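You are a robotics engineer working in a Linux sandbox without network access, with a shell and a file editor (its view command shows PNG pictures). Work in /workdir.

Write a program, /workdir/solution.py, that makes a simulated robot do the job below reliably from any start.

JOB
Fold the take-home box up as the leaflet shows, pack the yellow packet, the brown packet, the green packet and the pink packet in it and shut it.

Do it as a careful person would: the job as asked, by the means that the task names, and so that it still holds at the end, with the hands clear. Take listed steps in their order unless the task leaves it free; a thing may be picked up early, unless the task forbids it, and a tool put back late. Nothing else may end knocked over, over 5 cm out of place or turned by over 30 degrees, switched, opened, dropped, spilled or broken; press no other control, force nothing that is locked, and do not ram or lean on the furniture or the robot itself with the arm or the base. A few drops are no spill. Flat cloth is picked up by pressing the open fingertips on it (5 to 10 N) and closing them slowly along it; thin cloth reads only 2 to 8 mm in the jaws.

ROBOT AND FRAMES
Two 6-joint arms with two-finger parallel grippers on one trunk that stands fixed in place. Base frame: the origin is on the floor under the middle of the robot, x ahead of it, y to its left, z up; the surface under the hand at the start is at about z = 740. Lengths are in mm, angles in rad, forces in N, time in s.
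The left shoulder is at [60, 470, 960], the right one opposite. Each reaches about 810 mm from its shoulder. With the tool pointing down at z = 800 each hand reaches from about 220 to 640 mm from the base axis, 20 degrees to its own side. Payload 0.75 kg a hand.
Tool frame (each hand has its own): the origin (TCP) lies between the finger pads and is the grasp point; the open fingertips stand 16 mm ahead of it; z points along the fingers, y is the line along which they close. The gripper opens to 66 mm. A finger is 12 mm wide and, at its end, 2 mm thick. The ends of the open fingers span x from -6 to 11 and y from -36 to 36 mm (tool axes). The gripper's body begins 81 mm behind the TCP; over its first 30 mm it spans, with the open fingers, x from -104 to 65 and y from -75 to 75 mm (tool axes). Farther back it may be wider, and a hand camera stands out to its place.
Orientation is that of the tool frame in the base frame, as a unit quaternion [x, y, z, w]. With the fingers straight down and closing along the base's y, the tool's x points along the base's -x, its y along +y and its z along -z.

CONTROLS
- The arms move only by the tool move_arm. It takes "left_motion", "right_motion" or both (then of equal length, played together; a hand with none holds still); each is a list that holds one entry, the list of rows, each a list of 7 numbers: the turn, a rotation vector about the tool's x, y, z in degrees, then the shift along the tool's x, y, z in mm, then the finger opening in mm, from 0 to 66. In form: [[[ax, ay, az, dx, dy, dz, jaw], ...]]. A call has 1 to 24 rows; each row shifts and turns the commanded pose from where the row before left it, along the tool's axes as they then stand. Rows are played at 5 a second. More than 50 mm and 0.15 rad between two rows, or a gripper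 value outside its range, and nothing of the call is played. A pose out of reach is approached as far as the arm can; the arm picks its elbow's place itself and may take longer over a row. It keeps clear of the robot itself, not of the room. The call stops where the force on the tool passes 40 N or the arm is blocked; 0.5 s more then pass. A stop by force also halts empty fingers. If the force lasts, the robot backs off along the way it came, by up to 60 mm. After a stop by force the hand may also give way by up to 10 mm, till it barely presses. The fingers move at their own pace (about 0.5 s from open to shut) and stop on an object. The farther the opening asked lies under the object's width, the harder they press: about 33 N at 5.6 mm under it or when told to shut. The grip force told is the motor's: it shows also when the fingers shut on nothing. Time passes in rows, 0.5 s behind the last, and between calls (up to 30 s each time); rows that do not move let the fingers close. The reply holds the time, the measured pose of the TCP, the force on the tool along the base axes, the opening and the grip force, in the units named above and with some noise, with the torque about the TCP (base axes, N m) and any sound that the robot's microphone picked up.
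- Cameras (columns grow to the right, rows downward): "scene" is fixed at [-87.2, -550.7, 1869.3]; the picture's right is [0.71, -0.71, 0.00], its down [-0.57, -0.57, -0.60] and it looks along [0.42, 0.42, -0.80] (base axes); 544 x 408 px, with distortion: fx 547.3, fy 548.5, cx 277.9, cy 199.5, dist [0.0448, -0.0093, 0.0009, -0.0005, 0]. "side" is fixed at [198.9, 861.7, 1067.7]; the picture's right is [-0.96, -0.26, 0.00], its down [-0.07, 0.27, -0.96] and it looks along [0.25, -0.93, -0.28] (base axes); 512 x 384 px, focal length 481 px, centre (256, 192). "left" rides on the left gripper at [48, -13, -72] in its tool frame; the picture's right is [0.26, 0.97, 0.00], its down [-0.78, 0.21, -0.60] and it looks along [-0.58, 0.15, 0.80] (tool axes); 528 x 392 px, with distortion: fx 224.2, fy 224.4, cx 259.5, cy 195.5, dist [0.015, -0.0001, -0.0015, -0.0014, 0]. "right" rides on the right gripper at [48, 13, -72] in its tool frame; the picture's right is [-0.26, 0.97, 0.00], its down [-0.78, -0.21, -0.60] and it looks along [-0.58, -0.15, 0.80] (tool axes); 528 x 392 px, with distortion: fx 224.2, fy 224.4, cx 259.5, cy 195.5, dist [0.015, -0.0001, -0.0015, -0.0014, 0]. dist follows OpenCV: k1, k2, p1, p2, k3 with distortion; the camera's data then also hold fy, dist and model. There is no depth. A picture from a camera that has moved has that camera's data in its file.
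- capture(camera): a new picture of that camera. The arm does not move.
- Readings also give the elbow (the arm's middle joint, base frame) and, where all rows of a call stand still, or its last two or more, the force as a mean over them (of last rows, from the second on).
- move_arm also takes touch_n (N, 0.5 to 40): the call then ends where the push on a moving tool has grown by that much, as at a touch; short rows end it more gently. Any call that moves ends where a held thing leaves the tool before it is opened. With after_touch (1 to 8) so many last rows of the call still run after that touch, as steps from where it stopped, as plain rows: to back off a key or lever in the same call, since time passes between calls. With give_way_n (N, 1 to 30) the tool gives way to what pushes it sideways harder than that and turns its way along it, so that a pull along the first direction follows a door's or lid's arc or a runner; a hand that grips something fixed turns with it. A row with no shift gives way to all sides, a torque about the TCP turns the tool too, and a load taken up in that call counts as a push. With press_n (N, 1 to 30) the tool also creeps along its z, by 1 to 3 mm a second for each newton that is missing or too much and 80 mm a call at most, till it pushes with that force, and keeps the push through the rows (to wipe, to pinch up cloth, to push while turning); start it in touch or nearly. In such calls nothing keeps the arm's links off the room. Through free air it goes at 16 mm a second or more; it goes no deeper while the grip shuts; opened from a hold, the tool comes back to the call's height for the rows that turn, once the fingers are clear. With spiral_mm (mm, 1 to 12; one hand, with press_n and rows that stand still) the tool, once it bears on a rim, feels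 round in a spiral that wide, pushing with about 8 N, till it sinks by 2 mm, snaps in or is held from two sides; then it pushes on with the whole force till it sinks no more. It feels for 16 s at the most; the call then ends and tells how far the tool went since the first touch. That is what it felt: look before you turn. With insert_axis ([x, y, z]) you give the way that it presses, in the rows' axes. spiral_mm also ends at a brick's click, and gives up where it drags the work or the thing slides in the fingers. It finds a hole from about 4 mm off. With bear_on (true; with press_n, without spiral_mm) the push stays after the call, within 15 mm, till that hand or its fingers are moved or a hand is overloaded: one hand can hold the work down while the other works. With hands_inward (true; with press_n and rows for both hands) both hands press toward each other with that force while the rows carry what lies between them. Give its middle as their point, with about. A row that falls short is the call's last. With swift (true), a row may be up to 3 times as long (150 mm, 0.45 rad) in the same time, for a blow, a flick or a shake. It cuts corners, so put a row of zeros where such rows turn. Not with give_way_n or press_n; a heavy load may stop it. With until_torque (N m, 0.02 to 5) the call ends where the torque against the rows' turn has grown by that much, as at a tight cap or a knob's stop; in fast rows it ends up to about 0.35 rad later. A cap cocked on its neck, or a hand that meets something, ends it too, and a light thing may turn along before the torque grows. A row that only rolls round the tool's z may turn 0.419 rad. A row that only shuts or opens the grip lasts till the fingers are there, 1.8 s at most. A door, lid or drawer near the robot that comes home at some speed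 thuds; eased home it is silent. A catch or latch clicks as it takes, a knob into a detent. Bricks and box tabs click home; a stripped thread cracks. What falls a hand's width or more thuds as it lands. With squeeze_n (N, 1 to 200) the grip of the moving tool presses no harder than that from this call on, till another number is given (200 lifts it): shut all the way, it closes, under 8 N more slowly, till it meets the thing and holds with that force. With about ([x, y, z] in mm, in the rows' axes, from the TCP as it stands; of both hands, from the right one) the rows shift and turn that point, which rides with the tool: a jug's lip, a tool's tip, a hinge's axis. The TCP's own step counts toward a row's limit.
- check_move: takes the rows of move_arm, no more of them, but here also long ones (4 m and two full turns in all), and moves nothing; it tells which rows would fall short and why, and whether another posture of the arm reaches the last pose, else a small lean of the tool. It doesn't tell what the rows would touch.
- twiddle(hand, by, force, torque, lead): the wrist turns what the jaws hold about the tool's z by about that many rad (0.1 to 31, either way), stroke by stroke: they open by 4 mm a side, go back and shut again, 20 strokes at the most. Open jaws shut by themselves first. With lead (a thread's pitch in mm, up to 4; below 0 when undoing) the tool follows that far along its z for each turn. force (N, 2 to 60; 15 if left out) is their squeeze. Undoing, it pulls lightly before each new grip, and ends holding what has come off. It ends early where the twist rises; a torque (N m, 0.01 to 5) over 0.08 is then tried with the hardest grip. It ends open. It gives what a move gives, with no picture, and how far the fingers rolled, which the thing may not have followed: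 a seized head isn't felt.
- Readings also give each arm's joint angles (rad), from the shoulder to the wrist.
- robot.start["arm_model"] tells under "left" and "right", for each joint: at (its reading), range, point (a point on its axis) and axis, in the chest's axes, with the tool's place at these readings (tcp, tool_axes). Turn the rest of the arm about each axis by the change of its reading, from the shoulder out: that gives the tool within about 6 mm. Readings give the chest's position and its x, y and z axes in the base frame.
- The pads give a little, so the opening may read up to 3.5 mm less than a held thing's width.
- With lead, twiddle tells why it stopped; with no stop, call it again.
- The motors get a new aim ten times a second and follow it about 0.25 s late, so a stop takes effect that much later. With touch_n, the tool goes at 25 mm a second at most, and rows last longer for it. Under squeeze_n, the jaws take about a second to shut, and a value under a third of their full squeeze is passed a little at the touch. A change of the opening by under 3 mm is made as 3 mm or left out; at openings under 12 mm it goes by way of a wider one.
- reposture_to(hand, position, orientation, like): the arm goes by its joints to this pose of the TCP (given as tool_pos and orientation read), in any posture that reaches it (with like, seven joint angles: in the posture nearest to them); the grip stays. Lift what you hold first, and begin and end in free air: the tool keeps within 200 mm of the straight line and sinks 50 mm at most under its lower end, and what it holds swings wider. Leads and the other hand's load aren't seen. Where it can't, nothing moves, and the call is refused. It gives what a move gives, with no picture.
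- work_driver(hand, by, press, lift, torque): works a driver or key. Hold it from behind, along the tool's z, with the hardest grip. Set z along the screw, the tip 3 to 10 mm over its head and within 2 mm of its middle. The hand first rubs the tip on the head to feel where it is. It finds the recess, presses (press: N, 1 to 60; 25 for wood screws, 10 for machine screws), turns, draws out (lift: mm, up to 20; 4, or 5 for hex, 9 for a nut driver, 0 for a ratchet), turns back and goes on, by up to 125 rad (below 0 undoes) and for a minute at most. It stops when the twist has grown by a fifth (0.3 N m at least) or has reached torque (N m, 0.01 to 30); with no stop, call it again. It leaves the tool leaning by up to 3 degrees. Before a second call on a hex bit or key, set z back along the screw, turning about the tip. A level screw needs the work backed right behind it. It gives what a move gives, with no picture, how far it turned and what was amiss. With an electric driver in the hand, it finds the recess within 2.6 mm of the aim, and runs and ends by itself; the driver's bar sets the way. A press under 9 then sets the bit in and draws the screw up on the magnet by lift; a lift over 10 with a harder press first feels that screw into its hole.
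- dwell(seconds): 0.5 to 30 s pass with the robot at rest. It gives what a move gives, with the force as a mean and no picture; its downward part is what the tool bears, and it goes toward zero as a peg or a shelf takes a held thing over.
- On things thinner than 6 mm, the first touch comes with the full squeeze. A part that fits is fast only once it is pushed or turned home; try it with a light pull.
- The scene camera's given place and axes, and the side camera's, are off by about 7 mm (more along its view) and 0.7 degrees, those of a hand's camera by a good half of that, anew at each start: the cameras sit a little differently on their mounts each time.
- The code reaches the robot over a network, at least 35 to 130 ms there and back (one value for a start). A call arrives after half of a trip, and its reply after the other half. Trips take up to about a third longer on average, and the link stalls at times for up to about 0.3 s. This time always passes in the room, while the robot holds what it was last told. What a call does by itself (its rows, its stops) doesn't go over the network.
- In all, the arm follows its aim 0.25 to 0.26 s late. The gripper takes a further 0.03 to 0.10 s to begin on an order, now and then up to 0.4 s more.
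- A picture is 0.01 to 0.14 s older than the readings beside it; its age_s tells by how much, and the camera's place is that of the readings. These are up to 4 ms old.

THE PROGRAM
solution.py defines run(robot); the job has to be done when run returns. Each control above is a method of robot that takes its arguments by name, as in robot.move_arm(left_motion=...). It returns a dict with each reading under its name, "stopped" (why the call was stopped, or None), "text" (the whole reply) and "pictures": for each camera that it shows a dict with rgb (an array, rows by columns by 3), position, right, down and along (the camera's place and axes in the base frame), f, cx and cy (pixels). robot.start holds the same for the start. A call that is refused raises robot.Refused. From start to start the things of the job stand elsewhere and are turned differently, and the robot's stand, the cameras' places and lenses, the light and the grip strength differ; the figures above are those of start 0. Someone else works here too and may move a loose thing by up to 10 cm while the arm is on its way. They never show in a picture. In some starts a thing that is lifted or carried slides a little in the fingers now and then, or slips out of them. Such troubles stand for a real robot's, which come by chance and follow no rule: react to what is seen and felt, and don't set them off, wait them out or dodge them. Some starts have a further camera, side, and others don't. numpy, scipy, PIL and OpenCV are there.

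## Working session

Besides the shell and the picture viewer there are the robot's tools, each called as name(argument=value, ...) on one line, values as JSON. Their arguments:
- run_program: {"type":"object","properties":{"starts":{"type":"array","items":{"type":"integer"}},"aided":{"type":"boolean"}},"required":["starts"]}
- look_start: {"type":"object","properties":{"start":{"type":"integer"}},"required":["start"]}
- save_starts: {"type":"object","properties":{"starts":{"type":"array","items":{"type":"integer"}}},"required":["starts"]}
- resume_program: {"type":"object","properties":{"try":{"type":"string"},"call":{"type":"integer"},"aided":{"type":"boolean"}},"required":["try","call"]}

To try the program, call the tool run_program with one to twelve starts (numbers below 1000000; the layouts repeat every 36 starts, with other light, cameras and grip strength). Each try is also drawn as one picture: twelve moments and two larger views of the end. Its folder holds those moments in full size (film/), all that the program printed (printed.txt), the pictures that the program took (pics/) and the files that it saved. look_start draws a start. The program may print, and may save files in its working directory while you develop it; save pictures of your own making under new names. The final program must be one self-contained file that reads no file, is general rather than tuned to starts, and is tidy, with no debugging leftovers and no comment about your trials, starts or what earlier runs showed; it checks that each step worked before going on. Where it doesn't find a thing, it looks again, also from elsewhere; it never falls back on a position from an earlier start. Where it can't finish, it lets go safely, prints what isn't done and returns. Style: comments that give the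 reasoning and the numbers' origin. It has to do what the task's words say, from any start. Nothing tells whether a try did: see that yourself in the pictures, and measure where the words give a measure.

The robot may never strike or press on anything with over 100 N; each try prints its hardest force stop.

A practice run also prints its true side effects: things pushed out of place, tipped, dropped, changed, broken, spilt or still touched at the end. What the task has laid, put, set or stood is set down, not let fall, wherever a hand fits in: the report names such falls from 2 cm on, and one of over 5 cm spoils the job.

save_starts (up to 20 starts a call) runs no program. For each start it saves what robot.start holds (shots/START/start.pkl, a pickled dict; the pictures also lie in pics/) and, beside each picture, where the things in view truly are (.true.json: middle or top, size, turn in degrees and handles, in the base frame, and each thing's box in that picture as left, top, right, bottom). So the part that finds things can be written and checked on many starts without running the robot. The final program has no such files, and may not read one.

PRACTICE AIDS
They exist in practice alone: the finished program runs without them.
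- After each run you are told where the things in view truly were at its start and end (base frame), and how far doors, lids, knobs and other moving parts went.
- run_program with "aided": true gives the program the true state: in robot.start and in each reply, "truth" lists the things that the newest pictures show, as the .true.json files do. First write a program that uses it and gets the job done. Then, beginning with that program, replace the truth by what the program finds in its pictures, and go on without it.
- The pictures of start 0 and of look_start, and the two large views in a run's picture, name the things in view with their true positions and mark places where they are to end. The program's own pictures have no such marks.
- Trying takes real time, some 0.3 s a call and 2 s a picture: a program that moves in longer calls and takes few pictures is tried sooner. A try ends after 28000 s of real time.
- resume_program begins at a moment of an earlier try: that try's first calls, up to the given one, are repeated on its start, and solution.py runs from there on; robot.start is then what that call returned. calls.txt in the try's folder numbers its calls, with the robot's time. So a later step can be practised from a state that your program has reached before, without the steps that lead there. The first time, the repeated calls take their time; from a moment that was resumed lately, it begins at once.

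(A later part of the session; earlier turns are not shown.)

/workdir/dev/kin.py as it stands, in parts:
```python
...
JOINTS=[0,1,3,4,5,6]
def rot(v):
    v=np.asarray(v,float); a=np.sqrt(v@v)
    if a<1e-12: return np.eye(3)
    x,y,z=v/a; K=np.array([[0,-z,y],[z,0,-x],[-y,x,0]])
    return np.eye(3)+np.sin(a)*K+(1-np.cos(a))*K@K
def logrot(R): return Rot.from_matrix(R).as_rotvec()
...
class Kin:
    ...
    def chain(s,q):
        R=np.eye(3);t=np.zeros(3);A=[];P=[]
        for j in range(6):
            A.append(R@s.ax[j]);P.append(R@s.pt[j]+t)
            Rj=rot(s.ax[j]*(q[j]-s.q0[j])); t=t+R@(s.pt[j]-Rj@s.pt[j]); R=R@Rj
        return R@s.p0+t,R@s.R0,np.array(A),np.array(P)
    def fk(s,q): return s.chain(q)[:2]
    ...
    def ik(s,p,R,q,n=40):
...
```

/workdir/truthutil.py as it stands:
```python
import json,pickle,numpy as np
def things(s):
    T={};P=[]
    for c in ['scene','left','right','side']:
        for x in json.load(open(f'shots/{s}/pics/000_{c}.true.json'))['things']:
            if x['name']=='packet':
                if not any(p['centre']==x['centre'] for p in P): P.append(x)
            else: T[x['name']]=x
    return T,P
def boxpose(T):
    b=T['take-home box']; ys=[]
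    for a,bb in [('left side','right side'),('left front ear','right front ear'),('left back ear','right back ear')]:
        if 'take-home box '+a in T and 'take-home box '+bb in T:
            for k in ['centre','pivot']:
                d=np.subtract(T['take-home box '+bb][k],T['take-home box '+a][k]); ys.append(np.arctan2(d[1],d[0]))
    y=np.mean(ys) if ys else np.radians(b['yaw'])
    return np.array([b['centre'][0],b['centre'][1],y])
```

View /workdir/v/m.png

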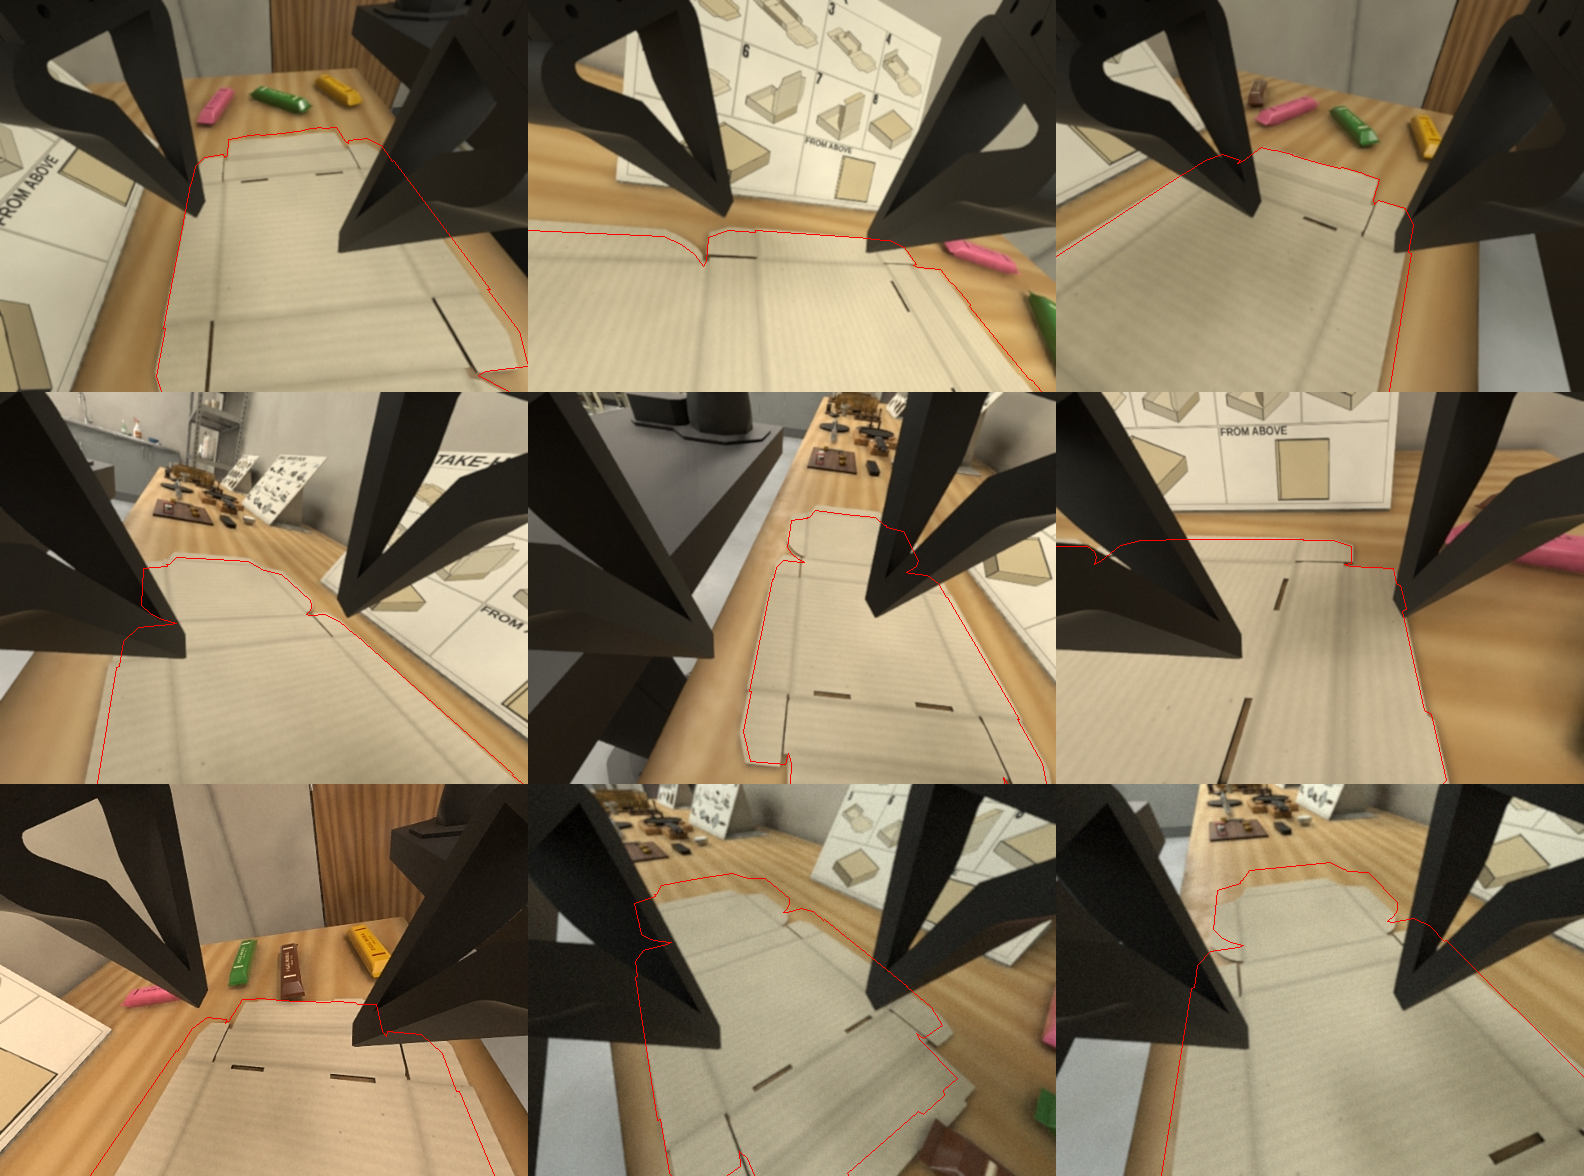

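```bash
cd /workdir; cat > dev/vis0.py <<'E'
import cv2
class Cam:
    def __init__(s,pic):
        s.rgb=pic['rgb']; s.h,s.w=s.rgb.shape[:2]
        s.f=np.array([pic['f'],pic.get('fy',pic['f'])]); s.c=np.array([pic['cx'],pic['cy']]); s.dist=np.array(pic.get('dist',[0]*5),float)
        s.p=np.array(pic['position'],float); s.R=Rot.from_matrix(np.array([pic['right'],pic['down'],pic['along']],float).T).as_matrix()
        s.img=cv2.GaussianBlur(s.rgb.astype(np.float32),(0,0),0.6)
    def pix(s,d):
        z=np.maximum(d[...,2],1e-3); x=np.clip(d[...,0]/z,-3,3); y=np.clip(d[...,1]/z,-3,3)
        k1,k2,p1,p2,_=s.dist; r=np.minimum(x*x+y*y,3); g=1+k1*r+k2*r*r
        return np.stack([x*g+2*p1*x*y+p2*(r+2*x*x),y*g+p1*(r+2*y*y)+2*p2*x*y],-1)*s.f+s.c
    def proj(s,P,p=None,R=None):
        return s.pix((P-(s.p if p is None else p))@(s.R if R is None else R))
    def inside(s,m,b=3): return (m[...,0]>b)&(m[...,0]<s.w-1-b)&(m[...,1]>b)&(m[...,1]<s.h-1-b)
def sample(img,m):
    m=m.astype(np.float32)
    return cv2.remap(img,m[...,0],m[...,1],cv2.INTER_LINEAR,borderMode=cv2.BORDER_REPLICATE)
def chroma(img):
    L=np.log(img+6.0)
    return np.stack([L[...,0]-L[...,2],L[...,1]-.5*(L[...,0]+L[...,2]),L.mean(-1)],-1)
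HALF=[(0,-176),(36,-176),(38,-179),(63,-179),(65,-176),(86,-176),(88,-136.3),(91,-129.6),(93,-129.6),(93,-137.3),(122,-137.3),(133,-117),(133,-83),(135,-83),(135,83),(133,83),(133,113),(122,132.2),(93,132.2),(87,134),(100,143),(111,155),(120,172),(120,272),(87,286),(87,293),(83,293),(70,328),(0,328)]
def flat_model(step=5):
    P=[];T=[];K=[];I=[]
    def add(a,b,kind,i):
        a=np.array(a,float);b=np.array(b,float);L=np.linalg.norm(b-a)
        if L<7: return
        n=int(max(1,round((L-4)/step)))
        for sg in(1,-1):
            for t in (2+(np.arange(n)+.5)/n*(L-4))/L:
                P.append([*((a+t*(b-a))*[sg,1]),3]);T.append([*((b-a)/L*[sg,1]*sg),0]);K.append(kind);I.append(i)
    for i,(a,b) in enumerate(zip(HALF[:-1],HALF[1:])): add(a,b,0,i)
    S=[(33,-82.3),(33,-77.3),(68,-77.3),(68,-82.3),(33,-82.3)]
    for i,(a,b) in enumerate(zip(S[:-1],S[1:])): add(a,b,0,100+i)
    for i,(a,b) in enumerate([((91.5,-80),(91.5,80)),((0,86.5),(88,86.5)),((0,129.8),(84,129.8)),((86.8,140),(86.8,280)),((0,293),(80,293)),((96,83.2),(130,83.2)),((96,-83.2),(130,-83.2)),((0,-86.5),(28,-86.5)),((92,-128),(92,-88)),((92,88),(92,128))]): add(a,b,1,200+i)
    return np.array(P),np.array(T),np.array(K),np.array(I)
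def box_T(b):
    return rot([0,0,b[2]]),np.array([b[0],b[1],740.])
def card_map(cam,Rb,pb,p,R):
    g=np.array([[u,v,3] for u in np.arange(-80,81,10.) for v in np.arange(-150,290,10.)])
    m=cam.proj(g@Rb.T+pb,p,R); m=m[cam.inside(m)]
    C=chroma(cam.img); v=sample(C,m[None])[0]; v=v[v[:,2]>np.percentile(v[:,2],85)-.6]
    mu=np.median(v,0); d=C-mu
    D=np.sqrt((d[...,0]/.22)**2+(d[...,1]/.12)**2+(np.where(d[...,2]<0,d[...,2]/.9,d[...,2]/.5))**2)
    return (1/(1+D**4)).astype(np.float32),C
def measure(cam,card,C,Pw,Tw,K,p,R,rng):
    m=cam.proj(Pw,p,R); t=cam.proj(Pw+Tw,p,R)-m; sc=np.linalg.norm(t,axis=1); t/=sc[:,None]+1e-9
    n=np.stack([-t[:,1],t[:,0]],1)
    ok=cam.inside(m,4)&((Pw-p)@R[:,2]>30)
    o=np.arange(-rng-4,rng+4.01,.5); M=m[:,None]+o[None,:,None]*n[:,None]
    pr=sum(sample(card,M+k*t[:,None]) for k in(-1,0,1))/3
    pc=sum(sample(cam.img,M+k*t[:,None]) for k in(-2,-1,0,1,2))/5
    N=len(o); i=np.arange(8,N-8)
    inn=(pr[:,i-3]+pr[:,i-5])/2; out=np.minimum(pr[:,i+3],pr[:,i+1]+.4)
    dark=pc[:,i+7].mean(-1)<.35*pc[:,i-4].mean(-1)
    g=np.linalg.norm((pc[:,i+1]-pc[:,i-1])@np.array([[.5,.3,-.8],[.5,.5,.5],[0,0,0]]).T*[2.5,1,1],axis=-1)
    s0=np.clip(inn-out,0,1)*g*np.where(dark&(pc[:,i+8].mean(-1)<.35*pc[:,i-4].mean(-1)),.0,1)
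    lum=pc.mean(-1); s1=np.clip(np.minimum(lum[:,i-7],lum[:,i+7])-(lum[:,i-1]+lum[:,i]+lum[:,i+1])/3,0,None)*pr[:,i-7]*pr[:,i+7]
    s=np.where(K[:,None]==0,s0,s1)*np.exp(-.5*(o[i]/rng)**2)
    k=np.clip(s.argmax(1),1,len(i)-2); r=np.arange(len(k)); best=s[r,k]
    sub=np.where(K[:,None]==0,g,s1); a,b,c=sub[r,k-1],sub[r,k],sub[r,k+1]
    off=o[i][k]+.5*np.clip(.5*(a-c)/np.minimum(a-2*b+c,-1e-6),-1,1)
    ok&=(best>np.where(K==0,2.5,2.0))&cam.inside(m+off[:,None]*n,3)
    return m+off[:,None]*n,n,ok
def fit_flat(cam,b,model,p=None,R=None,ranges=(30,20,12,8,5,3,3),sp=8,sr=.06):
    P,T,K,I=model; Rb,pb=box_T(b); Pw=P@Rb.T+pb; Tw=T@Rb.T
    p0=cam.p if p is None else p; R0=cam.R if R is None else R; x=np.zeros(6)
    f=lambda x:(p0+x[:3],rot(x[3:])@R0)
    card,C=card_map(cam,Rb,pb,p0,R0)
    for rng in ranges:
        q,n,ok=measure(cam,card,C,Pw,Tw,K,*f(x),rng)
        if rng>8: ok&=(K==0)&(I<100)
        for it in range(4):
            res=lambda x:((cam.proj(Pw[ok],*f(x))-q[ok])*n[ok]).sum(1)
            r=res(x); J=np.stack([(res(x+d)-r)/d.sum() for d in np.diag([.01]*3+[1e-5]*3)],1)
            sg=max(rng/4/(1+.3*it),.6); w=1/(1+(r/sg)**2)**2/sg**2*np.where(K[ok]==0,1,.5)*.3
            Pi=np.diag(1/np.array([sp]*3+[sr]*3)**2); H=J.T@(w[:,None]*J)+Pi
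            x=x-np.linalg.solve(H,J.T@(w*r)+Pi@x)
    r=res(x)
    return dict(p=f(x)[0],R=f(x)[1],x=x,H=H,r=r,ok=ok,q=q,n=n,good=int((abs(r)<1).sum()),seen=int(cam.inside(cam.proj(Pw,*f(x))).sum()))
E
cat > t1.py <<'E'
import sys; sys.path.insert(0,'dev')
from kin import *
exec(open('dev/vis0.py').read())
from truthutil import *
import collections
np.set_printoptions(suppress=True,linewidth=200,precision=2)
M=flat_model(); acc=collections.defaultdict(list); ims=[];OUT={}
for s in [20,3,18]:
  b=boxpose(things(s)[0]); Rb,pb=box_T(b)
  L=[e for e in pickle.load(open(f'runs/004_start{s}/log.pkl','rb'))['log'] if 'pic' in e]
  for i,e in enumerate(L):
    cam=Cam(e['pic']); F=fit_flat(cam,b,M); OUT[s,i]=F
    if s==3: print(s,i,F['good'],F['ok'].sum(),F['seen'],F['x'][:3],np.degrees(F['x'][3:]),np.sqrt(np.diag(np.linalg.inv(F['H'])))[:3])
    P,T,K,I=M; Pw=P@Rb.T+pb; Nw=np.cross(T,[0,0,1])@Rb.T
    sc=((cam.proj(Pw+Nw,F['p'],F['R'])-cam.proj(Pw,F['p'],F['R']))*F['n']).sum(1)[F['ok']]
    if F['good']>.7*F['ok'].sum():
      for k,r,c,pp in zip(I[F['ok']],F['r'],sc,P[F['ok']]):
        if abs(c)>.8: acc[k].append((-r/c,abs(pp[0]),pp[1]))
    if s==3 and i%4==0:
        im=cam.rgb.copy()
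        for m in cam.proj(Pw,F['p'],F['R']): 
            if cam.inside(m): im[int(round(m[1])),int(round(m[0]))]=(0,0,255)
        for m,r in zip(F['q'][F['ok']],F['r']): cv2.circle(im,tuple(m.round().astype(int)),1,(0,255,0) if abs(r)<1 else (255,0,0))
        ims.append(im[::-1,::-1])
for k in sorted(acc):
    a=np.array(acc[k]); print(k,HALF[k:k+2] if k<100 else '',len(a),'%.2f'%np.median(a[:,0]),np.percentile(a[:,0],[25,75]))
pickle.dump(OUT,open('v/fits.pkl','wb'))
cv2.imwrite('v/m.png',np.vstack([np.hstack(ims[i:i+3]) for i in (0,3)])[...,::-1])
E
time python3 t1.py
```

```text
3 0 157 188 295 [ 2.84 -0.99  0.19] [ 1.71 -1.24 -2.43] [1.72 0.69 1.37]
3 1 160 199 213 [ 2.37 -4.35  0.17] [ 2.78 -1.44 -1.96] [1.67 0.91 0.63]
3 2 269 315 378 [ 4.07 -9.24  2.53] [ 3.34 -2.39 -1.49] [1.2  0.43 0.45]
3 3 143 173 192 [ 3.38 -7.93  4.11] [ 2.22 -2.4  -1.7 ] [1.98 0.96 0.67]
3 4 262 355 413 [ 1.72 -4.24 -1.51] [ 2.17 -3.22 -1.63] [0.89 0.56 0.84]
3 5 181 195 196 [-1.46 -4.73 -3.12] [ 1.16 -3.05 -1.84] [1.52 1.15 1.25]
3 6 162 182 224 [ 2.03 -9.06  2.19] [ 3.01 -1.91 -1.9 ] [1.34 1.03 0.57]
3 7 185 225 258 [-2.25 -2.82 -5.26] [ 2.32 -1.67 -1.91] [1.68 0.74 0.96]
3 8 234 312 367 [-1.81 -1.93 -3.98] [ 1.02 -2.51 -2.68] [0.54 0.66 0.66]
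3 9 188 239 247 [-0.67 -2.73 -5.13] [ 2.44 -2.26 -1.09] [1.97 1.2  1.06]
3 10 214 286 326 [-0.09 -2.3  -3.99] [ 2.32 -2.49 -1.51] [1.07 0.67 0.67]
3 11 146 169 226 [ 4.27 -3.07  2.94] [ 2.03 -2.02 -1.92] [1.09 1.08 1.  ]
3 12 191 218 314 [-2.24 -1.58 -3.1 ] [ 1.58 -1.9  -2.65] [0.71 0.49 0.59]
3 13 139 177 204 [ 3.59 -4.55 -1.69] [ 2.71 -2.68 -1.18] [1.58 1.04 0.54]
3 14 269 359 411 [-1.41 -1.43 -5.25] [ 1.88 -2.55 -2.15] [0.82 0.56 0.76]
3 15 189 221 285 [-3.04 -2.88 -3.32] [ 0.98 -1.26 -3.69] [0.44 0.46 0.46]
3 16 331 381 518 [-7.07  6.65 -1.11] [ 3.45 -0.89 -2.54] [1.17 0.33 0.35]
3 17 306 356 474 [-3.58  8.44  1.  ] [ 2.86 -0.38 -3.04] [0.49 0.51 0.6 ]
3 18 328 353 391 [-8.64  6.03  2.03] [ 3.81  1.08 -1.56] [0.76 0.73 0.79]
3 19 389 435 527 [-5.82  6.05 -3.09] [ 3.38 -0.68 -2.25] [1.09 0.37 0.53]
3 20 319 376 538 [-7.41  7.59 -1.85] [ 3.2  -0.94 -2.58] [0.96 0.39 0.66]
3 21 315 379 440 [-6.43  6.28 -0.19] [ 3.06 -0.07 -2.39] [0.98 0.68 0.9 ]
3 22 363 400 509 [-8.09  5.8   0.33] [ 3.25 -0.22 -2.73] [1.19 0.44 0.93]
3 23 210 234 358 [-5.17  6.06 -3.24] [ 2.98 -1.3  -2.54] [0.92 1.21 0.63]
3 24 72 102 252 [-0.21 -1.71 -4.38] [ 2.58  0.1  -2.85] [2.07 1.25 2.22]
3 25 219 274 414 [-0.27  5.16 -4.79] [ 3.59 -0.46 -1.89] [1.63 0.98 0.68]
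3 26 436 491 524 [-9.02  7.81 -2.09] [ 3.48 -0.62 -2.38] [0.92 0.43 0.74]
3 27 113 134 268 [-0.19  6.51 -2.63] [ 3.4  -0.86 -2.19] [2.1  0.68 0.58]
3 28 230 264 405 [-3.15  6.98 -2.  ] [ 3.12 -0.79 -2.4 ] [0.87 0.63 0.42]
3 29 269 307 413 [-4.35  6.25  0.27] [ 3.22 -0.02 -1.84] [0.98 0.61 0.66]
3 30 294 327 427 [-6.87  6.87 -1.37] [ 3.12 -0.52 -2.56] [0.76 0.34 0.41]
3 31 224 261 448 [0.23 6.7  0.54] [ 2.7  -0.65 -2.87] [0.72 0.38 0.49]
0 [(0, -176), (36, -176)] 106 0.07 [-0.    0.16]
2 [(38, -179), (63, -179)] 61 0.03 [-0.04  0.21]
4 [(65, -176), (86, -176)] 56 0.12 [-0.08  1.43]
5 [(86, -176), (88, -136.3)] 248 0.24 [-0.1   0.88]
6 [(88, -136.3), (91, -129.6)] 42 -0.63 [-1.32 -0.19]
8 [(93, -129.6), (93, -137.3)] 40 -1.61 [-2.24 -1.23]
9 [(93, -137.3), (122, -137.3)] 150 1.31 [0.6  1.81]
10 [(122, -137.3), (133, -117)] 102 1.02 [0.27 1.32]
11 [(133, -117), (133, -83)] 193 -0.09 [-0.31  0.02]
13 [(135, -83), (135, 83)] 996 -0.07 [-0.2   0.01]
15 [(133, 83), (133, 113)] 120 -0.02 [-0.29  0.11]
16 [(133, 113), (122, 132.2)] 69 0.62 [0.13 0.89]
17 [(122, 132.2), (93, 132.2)] 175 1.16 [0.78 1.61]
19 [(87, 134), (100, 143)] 83 0.77 [0.15 1.41]
20 [(100, 143), (111, 155)] 57 0.55 [0.28 1.58]
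21 [(111, 155), (120, 172)] 73 -0.03 [-0.41  0.18]
22 [(120, 172), (120, 272)] 176 1.05 [0.15 1.26]
23 [(120, 272), (87, 286)] 17 0.01 [-0.13  0.11]
26 [(83, 293), (70, 328)] 10 -1.13 [-1.28 -0.94]
27 [(70, 328), (0, 328)] 4 -0.07 [-0.15  0.19]
101  533 0.30 [0.12 0.52]
103  516 0.17 [0.05 0.39]
200  1811 0.08 [-0.26  0.63]
201  1119 0.14 [-0.22  0.55]
202  803 -0.02 [-0.25  0.16]
203  505 -0.38 [-1.96  0.04]
204  50 0.31 [0.   0.49]
205  300 -0.06 [-0.44  0.25]
206  332 -0.98 [-1.4  -0.57]
207  476 -0.12 [-0.37  0.11]
208  374 1.86 [1.4  2.34]
209  285 0.77 [0.38 1.5 ]
real	0m11.106s
user	0m10.808s
sys	0m0.408s
```

View /workdir/v/m.png

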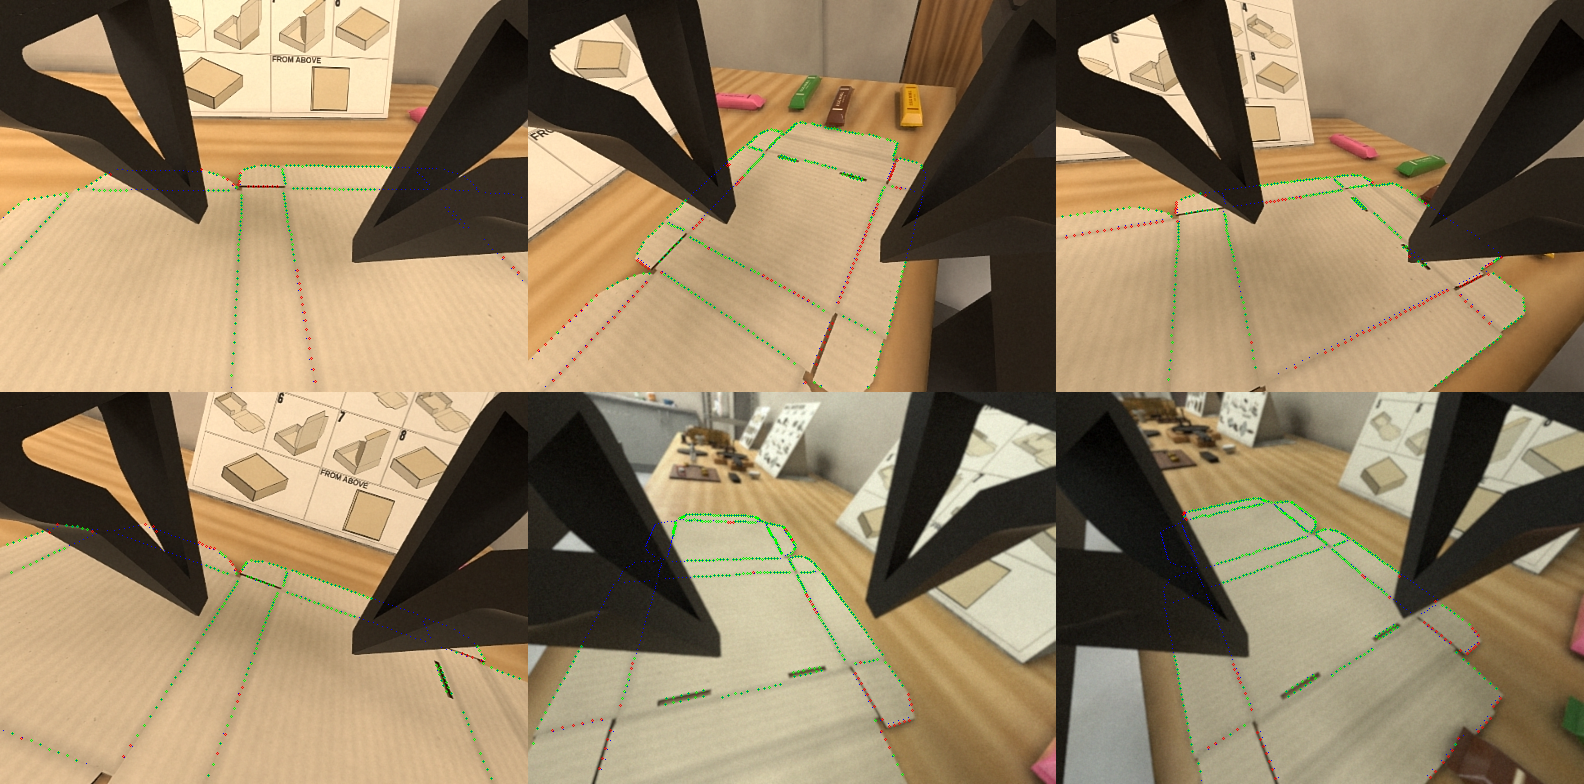

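```bash
cd /workdir; cat > t2.py <<'E'
import sys; sys.path.insert(0,'dev')
from kin import *
exec(open('dev/vis0.py').read())
from truthutil import *
OUT=pickle.load(open('v/fits.pkl','rb'))
S=3.4
U,V=np.meshgrid(np.arange(140,-6,-1/S),np.arange(-185,335,1/S),indexing='ij')
A=np.zeros(U.shape+(3,));W=np.zeros(U.shape)
for s in [20,3,18]:
  b=boxpose(things(s)[0]); Rb,pb=box_T(b)
  L=[e for e in pickle.load(open(f'runs/004_start{s}/log.pkl','rb'))['log'] if 'pic' in e]
  for i,e in enumerate(L):
    F=OUT[s,i]
    if F['good']<.75*F['ok'].sum(): continue
    cam=Cam(e['pic'])
    for sg in(1,-1):
        P=np.stack([U*sg,V,U*0+3],-1)@Rb.T+pb; m=cam.proj(P,F['p'],F['R']); d=np.linalg.norm(P-F['p'],axis=-1)
        im=sample(cam.rgb.astype(np.float32),m); dark=cv2.erode(cv2.dilate(cam.img.mean(-1),np.ones((13,13))),np.ones((29,29)))
        w=cam.inside(m,5)*((P-F['p'])@F['R'][:,2]>20)*(sample(dark,m)>75)*((F['p'][2]-743)/d**2)**4*1e10
        A+=im*w[...,None];W+=w
im=(A/(W[...,None]+1e-20)); im=np.clip((im-60)*1.7,0,255).astype(np.uint8)
px=lambda u,v:(int(round((v+185)*S)),int(round((140-u)*S)))
im2=im.copy()
for v in range(-180,335,10):
    cv2.putText(im2,str(v),(px(0,v)[0]-10,px(10,v)[1]),0,.3,(0,0,255))
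    for u in range(0,140,10): cv2.circle(im2,px(u,v),1,(0,0,255))
for u in range(0,140,10): cv2.putText(im2,str(u),px(u,0),0,.3,(0,0,255))
for a,b in zip(HALF[:-1],HALF[1:]): cv2.line(im,px(*a),px(*b),(255,0,0))
cv2.imwrite('v/m.png',np.vstack([im,im2])[...,::-1])
E
python3 t2.py
```

```text
(no output)
```

View /workdir/v/m.png

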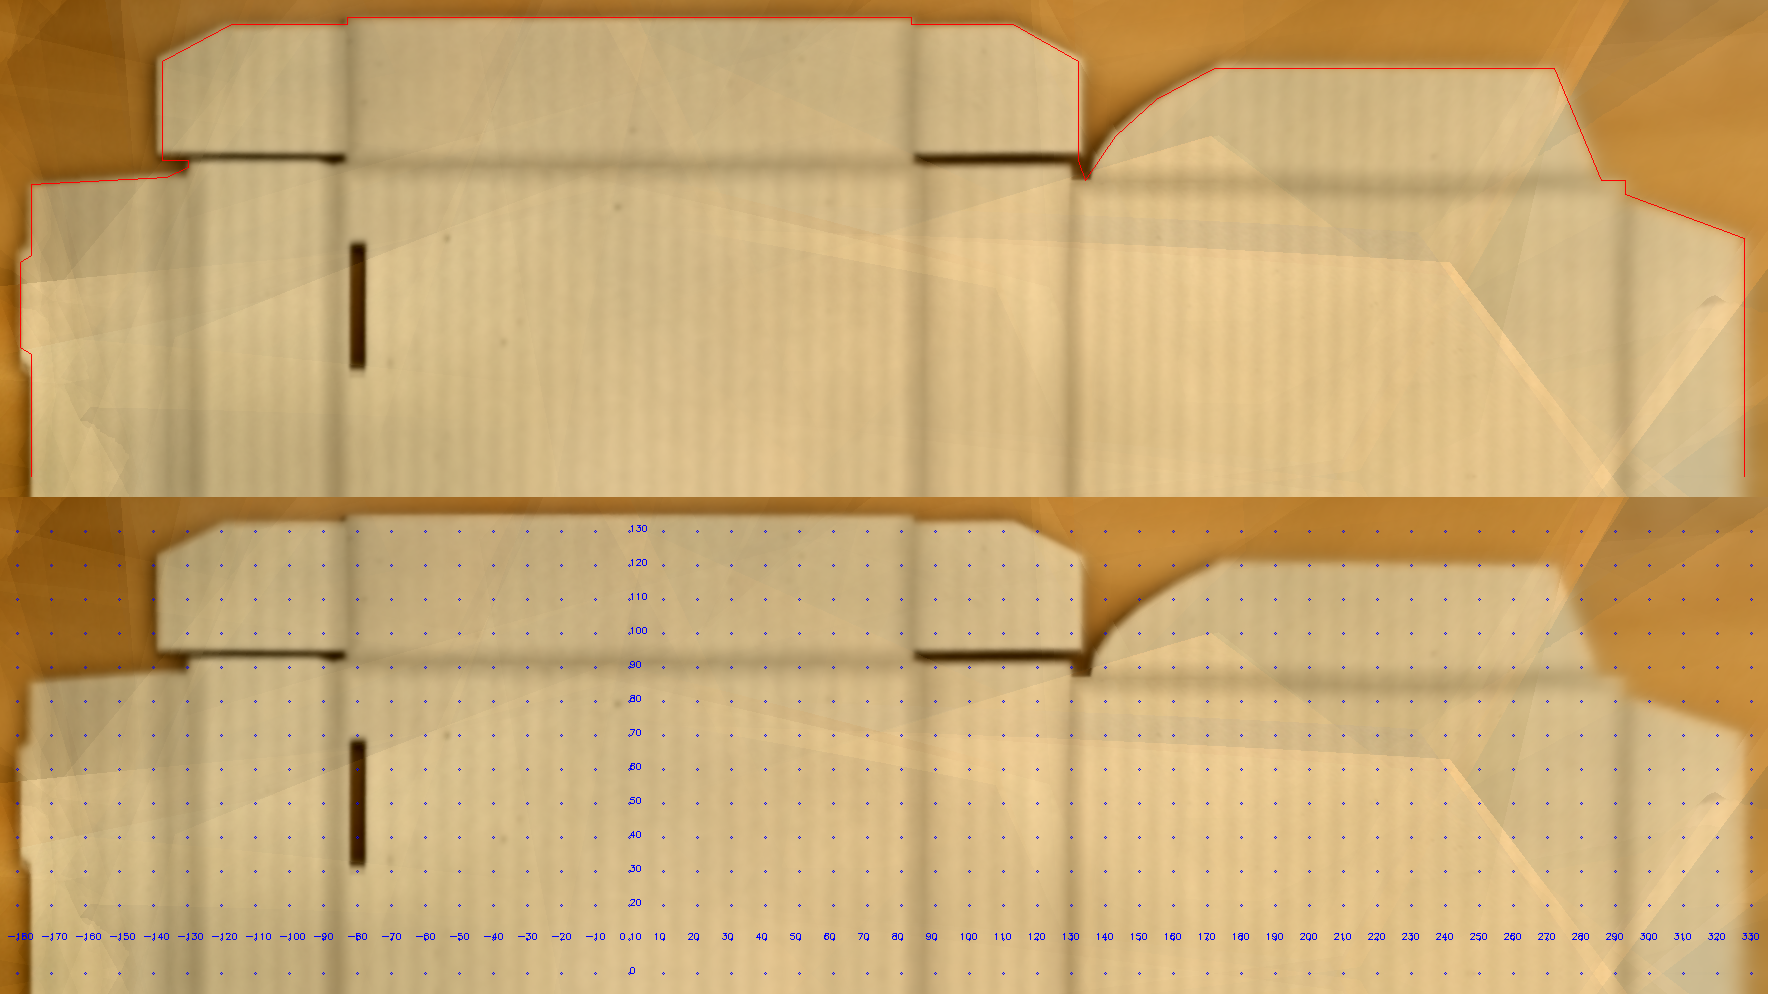

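```bash
cd /workdir; python3 - <<'E'
s=open('dev/vis0.py').read()
import re
s=re.sub(r'HALF=.*\n','HALF=[(0,-176.2),(31.5,-176.2),(34,-179.1),(65,-179.1),(67.5,-176.2),(85.6,-176.2),(88.8,-129.6),(94.3,-129.6),(94.3,-138.7),(123.3,-138.7),(133,-119.3),(133,-83.2),(135,-83.2),(135,83.2),(133,83.2),(133,114),(123.3,133.4),(94.3,133.4),(87,135.7),(93,136.8),(101,143),(111,154.5),(121,174),(121,272),(87,285),(87,293),(81.7,293),(69.3,328),(0,328)]\n',s)
s=s.replace('S=[(33,-82.3),(33,-77.3),(68,-77.3),(68,-82.3),(33,-82.3)]','S=[(31.5,-82.1),(31.5,-77.6),(68,-77.6),(68,-82.1),(31.5,-82.1)]')
s=s.replace(',((92,-128),(92,-88)),((92,88),(92,128))',',((93.3,-126),(93.3,-90)),((92.9,88),(92.9,128))').replace('((86.8,140),(86.8,280))','((86,140),(86,280))')
open('dev/vis0.py','w').write(s)
E
sed -i 's/    if s==3: print(s,i,F/    if 0: print(s,i,F/' t1.py; python3 t1.py | awk '{printf "%s | ", $0} END{print ""}'
cat > t3.py <<'E'
import sys; sys.path.insert(0,'dev')
from kin import *
exec(open('dev/vis0.py').read())
from truthutil import *
np.set_printoptions(suppress=True,linewidth=200,precision=2)
OUT=pickle.load(open('v/fits.pkl','rb'))
def pose(r,h): return np.array(r[h+'_tool_pos'],float), Rot.from_quat(r[h+'_orientation']).as_matrix()
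for s in [20,3,18]:
  D=pickle.load(open(f'runs/004_start{s}/log.pkl','rb'))
  for h in ['left','right']:
    K=Kin(D['start']['arm_model'][h],np.array([0,0,960.]))
    rows=[];i=-1;qp=K.q0;sg=np.zeros(6)
    for e in D['log']:
        if 'pic' in e: i+=1
        if e['h']!=h: continue
        q=np.array(e['r'][h+'_joint angles'])[JOINTS]; sg=np.clip(sg+(q-qp)/.01,-1,1); qp=q
        if 'pic' not in e: continue
        F=OUT[s,i]
        if F['good']<.75*F['ok'].sum() or F['good']<120: continue
        cam=Cam(e['pic']); p,R,A,P=K.chain(q)
        Jc=np.vstack([np.cross(A,cam.p-P).T,A.T])
        Jm=np.zeros((6,6));Jm[:3,:3]=R;Jm[3:,3:]=R
        Jb=np.eye(6); Jb[:3,3:]=np.cross(np.eye(3),cam.p-P[0]).T
        com=[(P[1]+P[2])/2,(P[2]+P[4])/2,p-R[:,2]*130+R[:,0]*10]; ms=[.8,.8,.9]; first=[1,3,5]
        tg=np.array([sum(m*9.81e-3*A[j]@np.cross(c-P[j],[0,0,-1]) for c,m,f in zip(com,ms,first) if j<=f) for j in range(6)])
        rows.append((F,Jc,Jm,Jb,tg,sg,R,q))
    print(s,h,len(rows))
    for name in ['off+mount','+base','+grav','+grav+gsign','+grav+back']:
        def A(r):
            F,Jc,Jm,Jb,tg,sg,R,q=r; L=[Jc*.02,Jm*([3]*3+[.007]*3)]
            if name!='off+mount': L.append(Jb*([2]*3+[.003]*3))
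            if 'grav' in name: L.append((Jc*tg*[1,.004,.008,.02,.02,.02])[:,1:])
            if 'back' in name: L.append(Jc*sg*.005)
            if 'gsign' in name: L.append((Jc*np.tanh(tg/.05)*.005)[:,3:])
            return np.hstack(L)
        Hs=[np.linalg.inv(np.linalg.inv(r[0]['H'])+np.diag([.3]*3+[.001]*3)**2) for r in rows]
        H=sum(A(r).T@W@A(r) for r,W in zip(rows,Hs)); th=np.linalg.solve(H+np.eye(len(H)),sum(A(r).T@W@r[0]['x'] for r,W in zip(rows,Hs)))
        E=np.array([r[0]['x']-A(r)@th for r in rows]); chi=np.mean([e@W@e for e,W in zip(E,Hs)])
        tip=np.array([e[:3]+np.cross(e[3:],r[6]@[-48,0,88]) for e,r in zip(E,rows)])
        print('  %-12s chi %.1f'%(name,chi),'tip',tip.std(0),np.degrees(E[:,3:].std(0)),'off deg',np.degrees(th[:6]*.02),'mount',th[6:9]*3, th[18:] if len(th)>18 else '')
E
python3 t3.py
```

```text
0 [(0, -176.2), (31.5, -176.2)] 108 0.12 [0.01 0.45] | 2 [(34, -179.1), (65, -179.1)] 74 0.22 [0.07 0.99] | 4 [(67.5, -176.2), (85.6, -176.2)] 56 0.57 [-0.02  1.14] | 5 [(85.6, -176.2), (88.8, -129.6)] 337 0.33 [-0.09  0.8 ] | 7 [(94.3, -129.6), (94.3, -138.7)] 41 -0.61 [-0.91 -0.03] | 8 [(94.3, -138.7), (123.3, -138.7)] 147 0.13 [-0.04  0.26] | 9 [(123.3, -138.7), (133, -119.3)] 106 -0.19 [-0.33 -0.05] | 10 [(133, -119.3), (133, -83.2)] 200 -0.06 [-0.25  0.01] | 12 [(135, -83.2), (135, 83.2)] 1034 -0.06 [-0.21  0.02] | 14 [(133, 83.2), (133, 114)] 121 0.01 [-0.39  0.18] | 15 [(133, 114), (123.3, 133.4)] 66 -0.15 [-1.06 -0.01] | 16 [(123.3, 133.4), (94.3, 133.4)] 176 0.08 [-0.03  0.34] | 17 [(94.3, 133.4), (87, 135.7)] 28 -3.14 [-3.43 -2.85] | 19 [(93, 136.8), (101, 143)] 38 0.36 [0.26 0.7 ] | 20 [(101, 143), (111, 154.5)] 60 0.44 [0.29 0.64] | 21 [(111, 154.5), (121, 174)] 100 0.21 [-0.02  0.36] | 22 [(121, 174), (121, 272)] 179 0.13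 [0.   0.39] | 23 [(121, 272), (87, 285)] 18 0.76 [0.03 0.97] | 26 [(81.7, 293), (69.3, 328)] 9 -0.20 [-0.35 -0.04] | 27 [(69.3, 328), (0, 328)] 4 -0.06 [-0.12  0.13] | 101  536 0.02 [-0.06  0.17] | 103  516 0.03 [-0.05  0.14] | 200  1884 0.18 [-0.19  0.82] | 201  1165 0.09 [-0.31  0.52] | 202  867 -0.12 [-0.37  0.04] | 203  504 0.32 [-0.31  0.93] | 204  51 0.35 [0.04 0.57] | 205  303 -0.02 [-0.35  0.23] | 206  330 -1.00 [-1.25 -0.68] | 207  477 -0.08 [-0.32  0.08] | 208  341 0.81 [0.33 1.08] | 209  303 0.13 [-0.11  0.87] | 
20 left 16
  off+mount    chi 9.3 tip [0.89 0.63 0.98] [0.24 0.23 0.19] off deg [-0.27 -0.07 -0.21  1.18  0.35  0.07] mount [ 5.56 -1.85 -2.72] 
  +base        chi 7.6 tip [0.82 0.56 0.94] [0.21 0.21 0.19] off deg [-0.57 -0.11 -0.26  1.19  0.43 -0.19] mount [ 5.45 -1.32 -3.45] 
  +grav        chi 7.4 tip [0.82 0.56 0.94] [0.21 0.22 0.18] off deg [-0.58  0.01 -0.39  1.2   0.37 -0.2 ] mount [ 5.45 -1.27 -3.01] [-0.04  0.06 -0.16  0.19 -0.91]
  +grav+gsign  chi 7.2 tip [0.82 0.55 0.95] [0.2  0.22 0.16] off deg [-0.57 -0.03 -0.32  1.17  0.37 -0.19] mount [ 5.53 -1.23 -2.67] [-0.03  0.04 -0.02  0.26 -0.19  0.06 -0.01 -0.93]
  +grav+back   chi 7.1 tip [0.84 0.55 0.89] [0.21 0.21 0.18] off deg [-0.57 -0.11 -0.43  1.21  0.34 -0.19] mount [ 5.66 -1.14 -2.81] [ 0.06  0.08 -0.15  0.4  -0.84 -0.01 -0.15 -0.06 -0.03  0.02  0.06]
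20 right 16
  off+mount    chi 8.4 tip [0.97 0.46 0.86] [0.12 0.33 0.13] off deg [ 0.16  0.6  -0.67 -1.13  0.82  0.11] mount [-4.42 -1.05  5.09] 
  +base        chi 6.5 tip [0.85 0.38 0.86] [0.12 0.29 0.12] off deg [ 0.21  0.25 -0.47 -1.02  0.93  0.13] mount [-3.99 -1.45  3.94] 
  +grav        chi 6.5 tip [0.84 0.38 0.86] [0.12 0.29 0.12] off deg [ 0.2   0.24 -0.44 -1.02  0.95  0.13] mount [-3.96 -1.45  3.78] [-0.   -0.02  0.05 -0.13 -0.25]
  +grav+gsign  chi 6.4 tip [0.84 0.38 0.86] [0.12 0.29 0.12] off deg [ 0.21  0.2  -0.39 -1.02  0.94  0.13] mount [-3.96 -1.46  3.9 ] [ 0.   -0.03  0.2   0.1  -0.06 -0.03 -0.1  -0.2 ]
  +grav+back   chi 5.8 tip [0.8  0.38 0.79] [0.12 0.29 0.12] off deg [ 0.22  0.39 -0.38 -1.04  0.96  0.15] mount [-3.87 -1.47  3.76] [-0.06 -0.09  0.12 -0.16  0.07 -0.06  0.11  0.05 -0.06  0.01  0.14]
3 left 16
  off+mount    chi 11.6 tip [1.02 0.56 1.31] [0.19 0.38 0.17] off deg [ 1.6   0.44 -0.51 -4.35 -0.06  1.78] mount [-1.14  2.86  0.25] 
  +base        chi 8.4 tip [0.89 0.48 1.15] [0.15 0.35 0.16] off deg [ 1.31 -0.11  0.1  -4.33 -0.15  1.59] mount [-0.94  3.21 -0.59] 
  +grav        chi 8.1 tip [0.86 0.51 1.13] [0.16 0.35 0.16] off deg [ 1.31  0.55 -0.23 -4.33 -0.18  1.59] mount [-0.89  3.25 -0.68] [-0.2   0.05 -0.25 -0.02 -0.36]
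  +grav+gsign  chi 8.1 tip [0.86 0.51 1.12] [0.16 0.35 0.15] off deg [ 1.31  0.55 -0.21 -4.34 -0.19  1.6 ] mount [-0.86  3.27 -0.55] [-0.19  0.05 -0.29  0.02 -0.08  0.06 -0.01 -0.35]
  +grav+back   chi 7.9 tip [0.85 0.55 1.11] [0.16 0.35 0.16] off deg [ 1.3   0.23 -0.1  -4.29 -0.15  1.56] mount [-0.83  3.22 -0.57] [-0.09  0.04 -0.17  0.07 -0.55  0.07 -0.07 -0.04  0.    0.   -0.1 ]
3 right 15
  off+mount    chi 22.4 tip [1.05 1.21 1.27] [0.26 0.23 0.12] off deg [ 0.47 -0.45  0.75  0.85 -2.67  2.5 ] mount [-0.37  0.94  0.48] 
  +base        chi 7.6 tip [0.73 0.47 1.27] [0.12 0.23 0.12] off deg [-0.17  0.2  -0.27  0.86 -2.71  1.92] mount [-2.73  0.76  0.45] 
  +grav        chi 7.5 tip [0.72 0.48 1.27] [0.13 0.23 0.12] off deg [-0.17  0.2  -0.2   0.87 -2.68  1.92] mount [-2.65  0.78 -0.09] [-0.   -0.04 -0.07 -0.31 -0.5 ]
  +grav+gsign  chi 7.3 tip [0.73 0.45 1.25] [0.12 0.22 0.12] off deg [-0.15  0.07 -0.03  0.83 -2.74  1.96] mount [-2.59  0.69  0.28] [ 0.   -0.08 -0.19  0.54 -0.14  0.2  -0.41 -0.55]
  +grav+back   chi 6.5 tip [0.72 0.48 1.16] [0.13 0.22 0.11] off deg [-0.13  0.3  -0.17  0.82 -2.64  1.99] mount [-2.53  0.65 -0.06] [-0.07 -0.07  0.15 -0.35 -0.31 -0.02  0.18  0.07 -0.02  0.03  0.15]
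18 left 16
  off+mount    chi 7.6 tip [0.93 0.75 1.38] [0.19 0.32 0.19] off deg [-0.63 -0.13 -0.01  2.    0.31 -2.43] mount [-3.87 -0.08  5.24] 
  +base        chi 7.1 tip [0.92 0.79 1.37] [0.18 0.33 0.19] off deg [-0.6  -0.2  -0.19  2.04  0.47 -2.42] mount [-4.17 -0.03  4.37] 
  +grav        chi 6.8 tip [0.93 0.8  1.36] [0.18 0.33 0.18] off deg [-0.61  0.11 -0.49  2.05  0.4  -2.43] mount [-4.21  0.04  4.2 ] [-0.11  0.13 -0.54  0.02 -0.78]
  +grav+gsign  chi 6.5 tip [0.91 0.78 1.37] [0.18 0.33 0.17] off deg [-0.6   0.11 -0.45  2.03  0.4  -2.43] mount [-4.1   0.05  4.37] [-0.09  0.09  0.07 -0.14 -0.16 -0.14  0.17 -0.79]
  +grav+back   chi 6.4 tip [0.93 0.82 1.33] [0.18 0.32 0.16] off deg [-0.61 -0.09 -0.41  2.06  0.36 -2.44] mount [-4.01  0.18  4.5 ] [ 0.01  0.13 -0.57  0.23 -0.66  0.03 -0.16 -0.08 -0.02  0.04  0.14]
18 right 16
  off+mount    chi 11.0 tip [1.23 0.89 0.81] [0.14 0.23 0.18] off deg [ 0.56  0.06  0.18 -0.38 -1.71  1.6 ] mount [-3.41  2.84 -1.68] 
  +base        chi 6.0 tip [0.99 0.46 0.77] [0.08 0.23 0.18] off deg [ 0.    0.21 -0.16 -0.42 -1.74  1.13] mount [-4.03  2.31 -1.34] 
  +grav        chi 5.9 tip [1.01 0.45 0.77] [0.08 0.23 0.17] off deg [-0.    0.29 -0.17 -0.41 -1.71  1.12] mount [-4.01  2.34 -1.84] [-0.02 -0.02 -0.19 -0.29 -0.02]
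  +grav+gsign  chi 5.9 tip [1.01 0.46 0.77] [0.08 0.23 0.17] off deg [-0.    0.3  -0.17 -0.41 -1.71  1.12] mount [-4.    2.34 -1.84] [-0.02 -0.02 -0.12 -0.39 -0.02 -0.03  0.05 -0.  ]
  +grav+back   chi 5.6 tip [1.01 0.46 0.75] [0.09 0.23 0.17] off deg [ 0.02  0.34 -0.05 -0.46 -1.69  1.17] mount [-4.04  2.33 -1.43] [-0.05 -0.11 -0.2  -0.09  0.14 -0.05  0.08  0.08 -0.05  0.11  0.07]
```

```bash
cd /workdir
cat > dev/e2.py <<'E'
import pickle
def pose(r,h): return np.array(r[h+'_tool_pos'],float), Rot.from_quat(r[h+'_orientation']).as_matrix()
DOWN=np.diag([-1.,1,-1])
def run(robot):
    r=robot.start; rng=np.random.default_rng(1)
    K={h:Kin(r['arm_model'][h],np.array([0,0,960.])) for h in('left','right')}
    cmd={h:pose(r,h) for h in K}; qc={h:np.array(r[h+'_joint angles'])[JOINTS] for h in K}
    log=[]
    def goq(h,q,jaw,tag,still=0):
        q0=qc[h]; n=int(max(1,np.ceil(abs(q-q0).sum()/.1))); out=[]
        for i in range(n):
            p0,R0=cmd[h]; p1,R1=K[h].fk(q0+(q-q0)*(i+1)/n); cmd[h]=(p1,R1)
            k=int(np.ceil(np.linalg.norm(p1-p0)/45+1e-9)); rv=logrot(R0.T@R1)
            for j in range(k): out.append([float(x) for x in [*np.degrees(rv/k),*((R0@rot(rv*j/k)).T@(p1-p0)/k),jaw]])
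        out+=[[0,0,0,0,0,0,jaw]]*still
        for i in range(0,len(out),24): r=robot.move_arm(**{h+'_motion':[out[i:i+24]]})
        qc[h]=q
        log.append(dict(h=h,qc=q,tag=tag,r={k:v for k,v in r.items() if k not in('truth','pictures')}))
        if r['stopped'] or 'reach' in r['text']: print(r['text'])
    def dwell(h,t,tag):
        r=robot.dwell(seconds=t); log.append(dict(h=h,qc=qc[h],tag=tag,r={k:v for k,v in r.items() if k not in('truth','pictures')}))
    h='right'
    for p,t in [([300,-150,830],0.2),([420,30,830],.5)]:
        az=np.arctan2(p[1]+470,p[0]-60)
        q,e=K[h].ik(np.array(p,float),rot([0,0,az])@rot([0,-t,0])@DOWN,qc[h]); print(e)
        goq(h,q,66,'go'); dwell(h,1,'dw1'); dwell(h,5,'dw5'); dwell(h,30,'dw30');dwell(h,30,'dw30')
        for k in list(range(1,6))+list(range(4,-6,-1))+list(range(-4,1)): goq(h,q+k*.008,66,'st%d'%k)
        for a in [1,-1,1,-1]:
            goq(h,q+a*.08,66,'big%d'%a); dwell(h,.5,'dw')
    q,e=K[h].ik(np.array([330,-400,1020.]),DOWN,qc[h]); goq(h,q,66,'park')
    h='left'; c=r['pictures']['side']; p=c['position']+c['along']*260+c['down']*50
    Rc=np.array([c['right'],c['down'],c['along']]).T
    for a,jaw in [(0,66),(0,0),(np.pi/2,0),(np.pi/2,66),(np.pi/4,66)]:
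        R=Rot.from_matrix(np.array([c['right'],-c['along'],c['down']]).T).as_matrix()@rot([0,0,a])
        q,e=K[h].ik(p,R,qc[h],200); print(e,q)
        goq(h,q,jaw,'photo',4); robot.capture(camera='side'); robot.capture(camera='left')
    pickle.dump(dict(log=log,start={k:v for k,v in robot.start.items() if k!='pictures'}),open('log.pkl','wb'))
E
cat dev/kin.py dev/e2.py > solution.py
```

```text
(no output)
```

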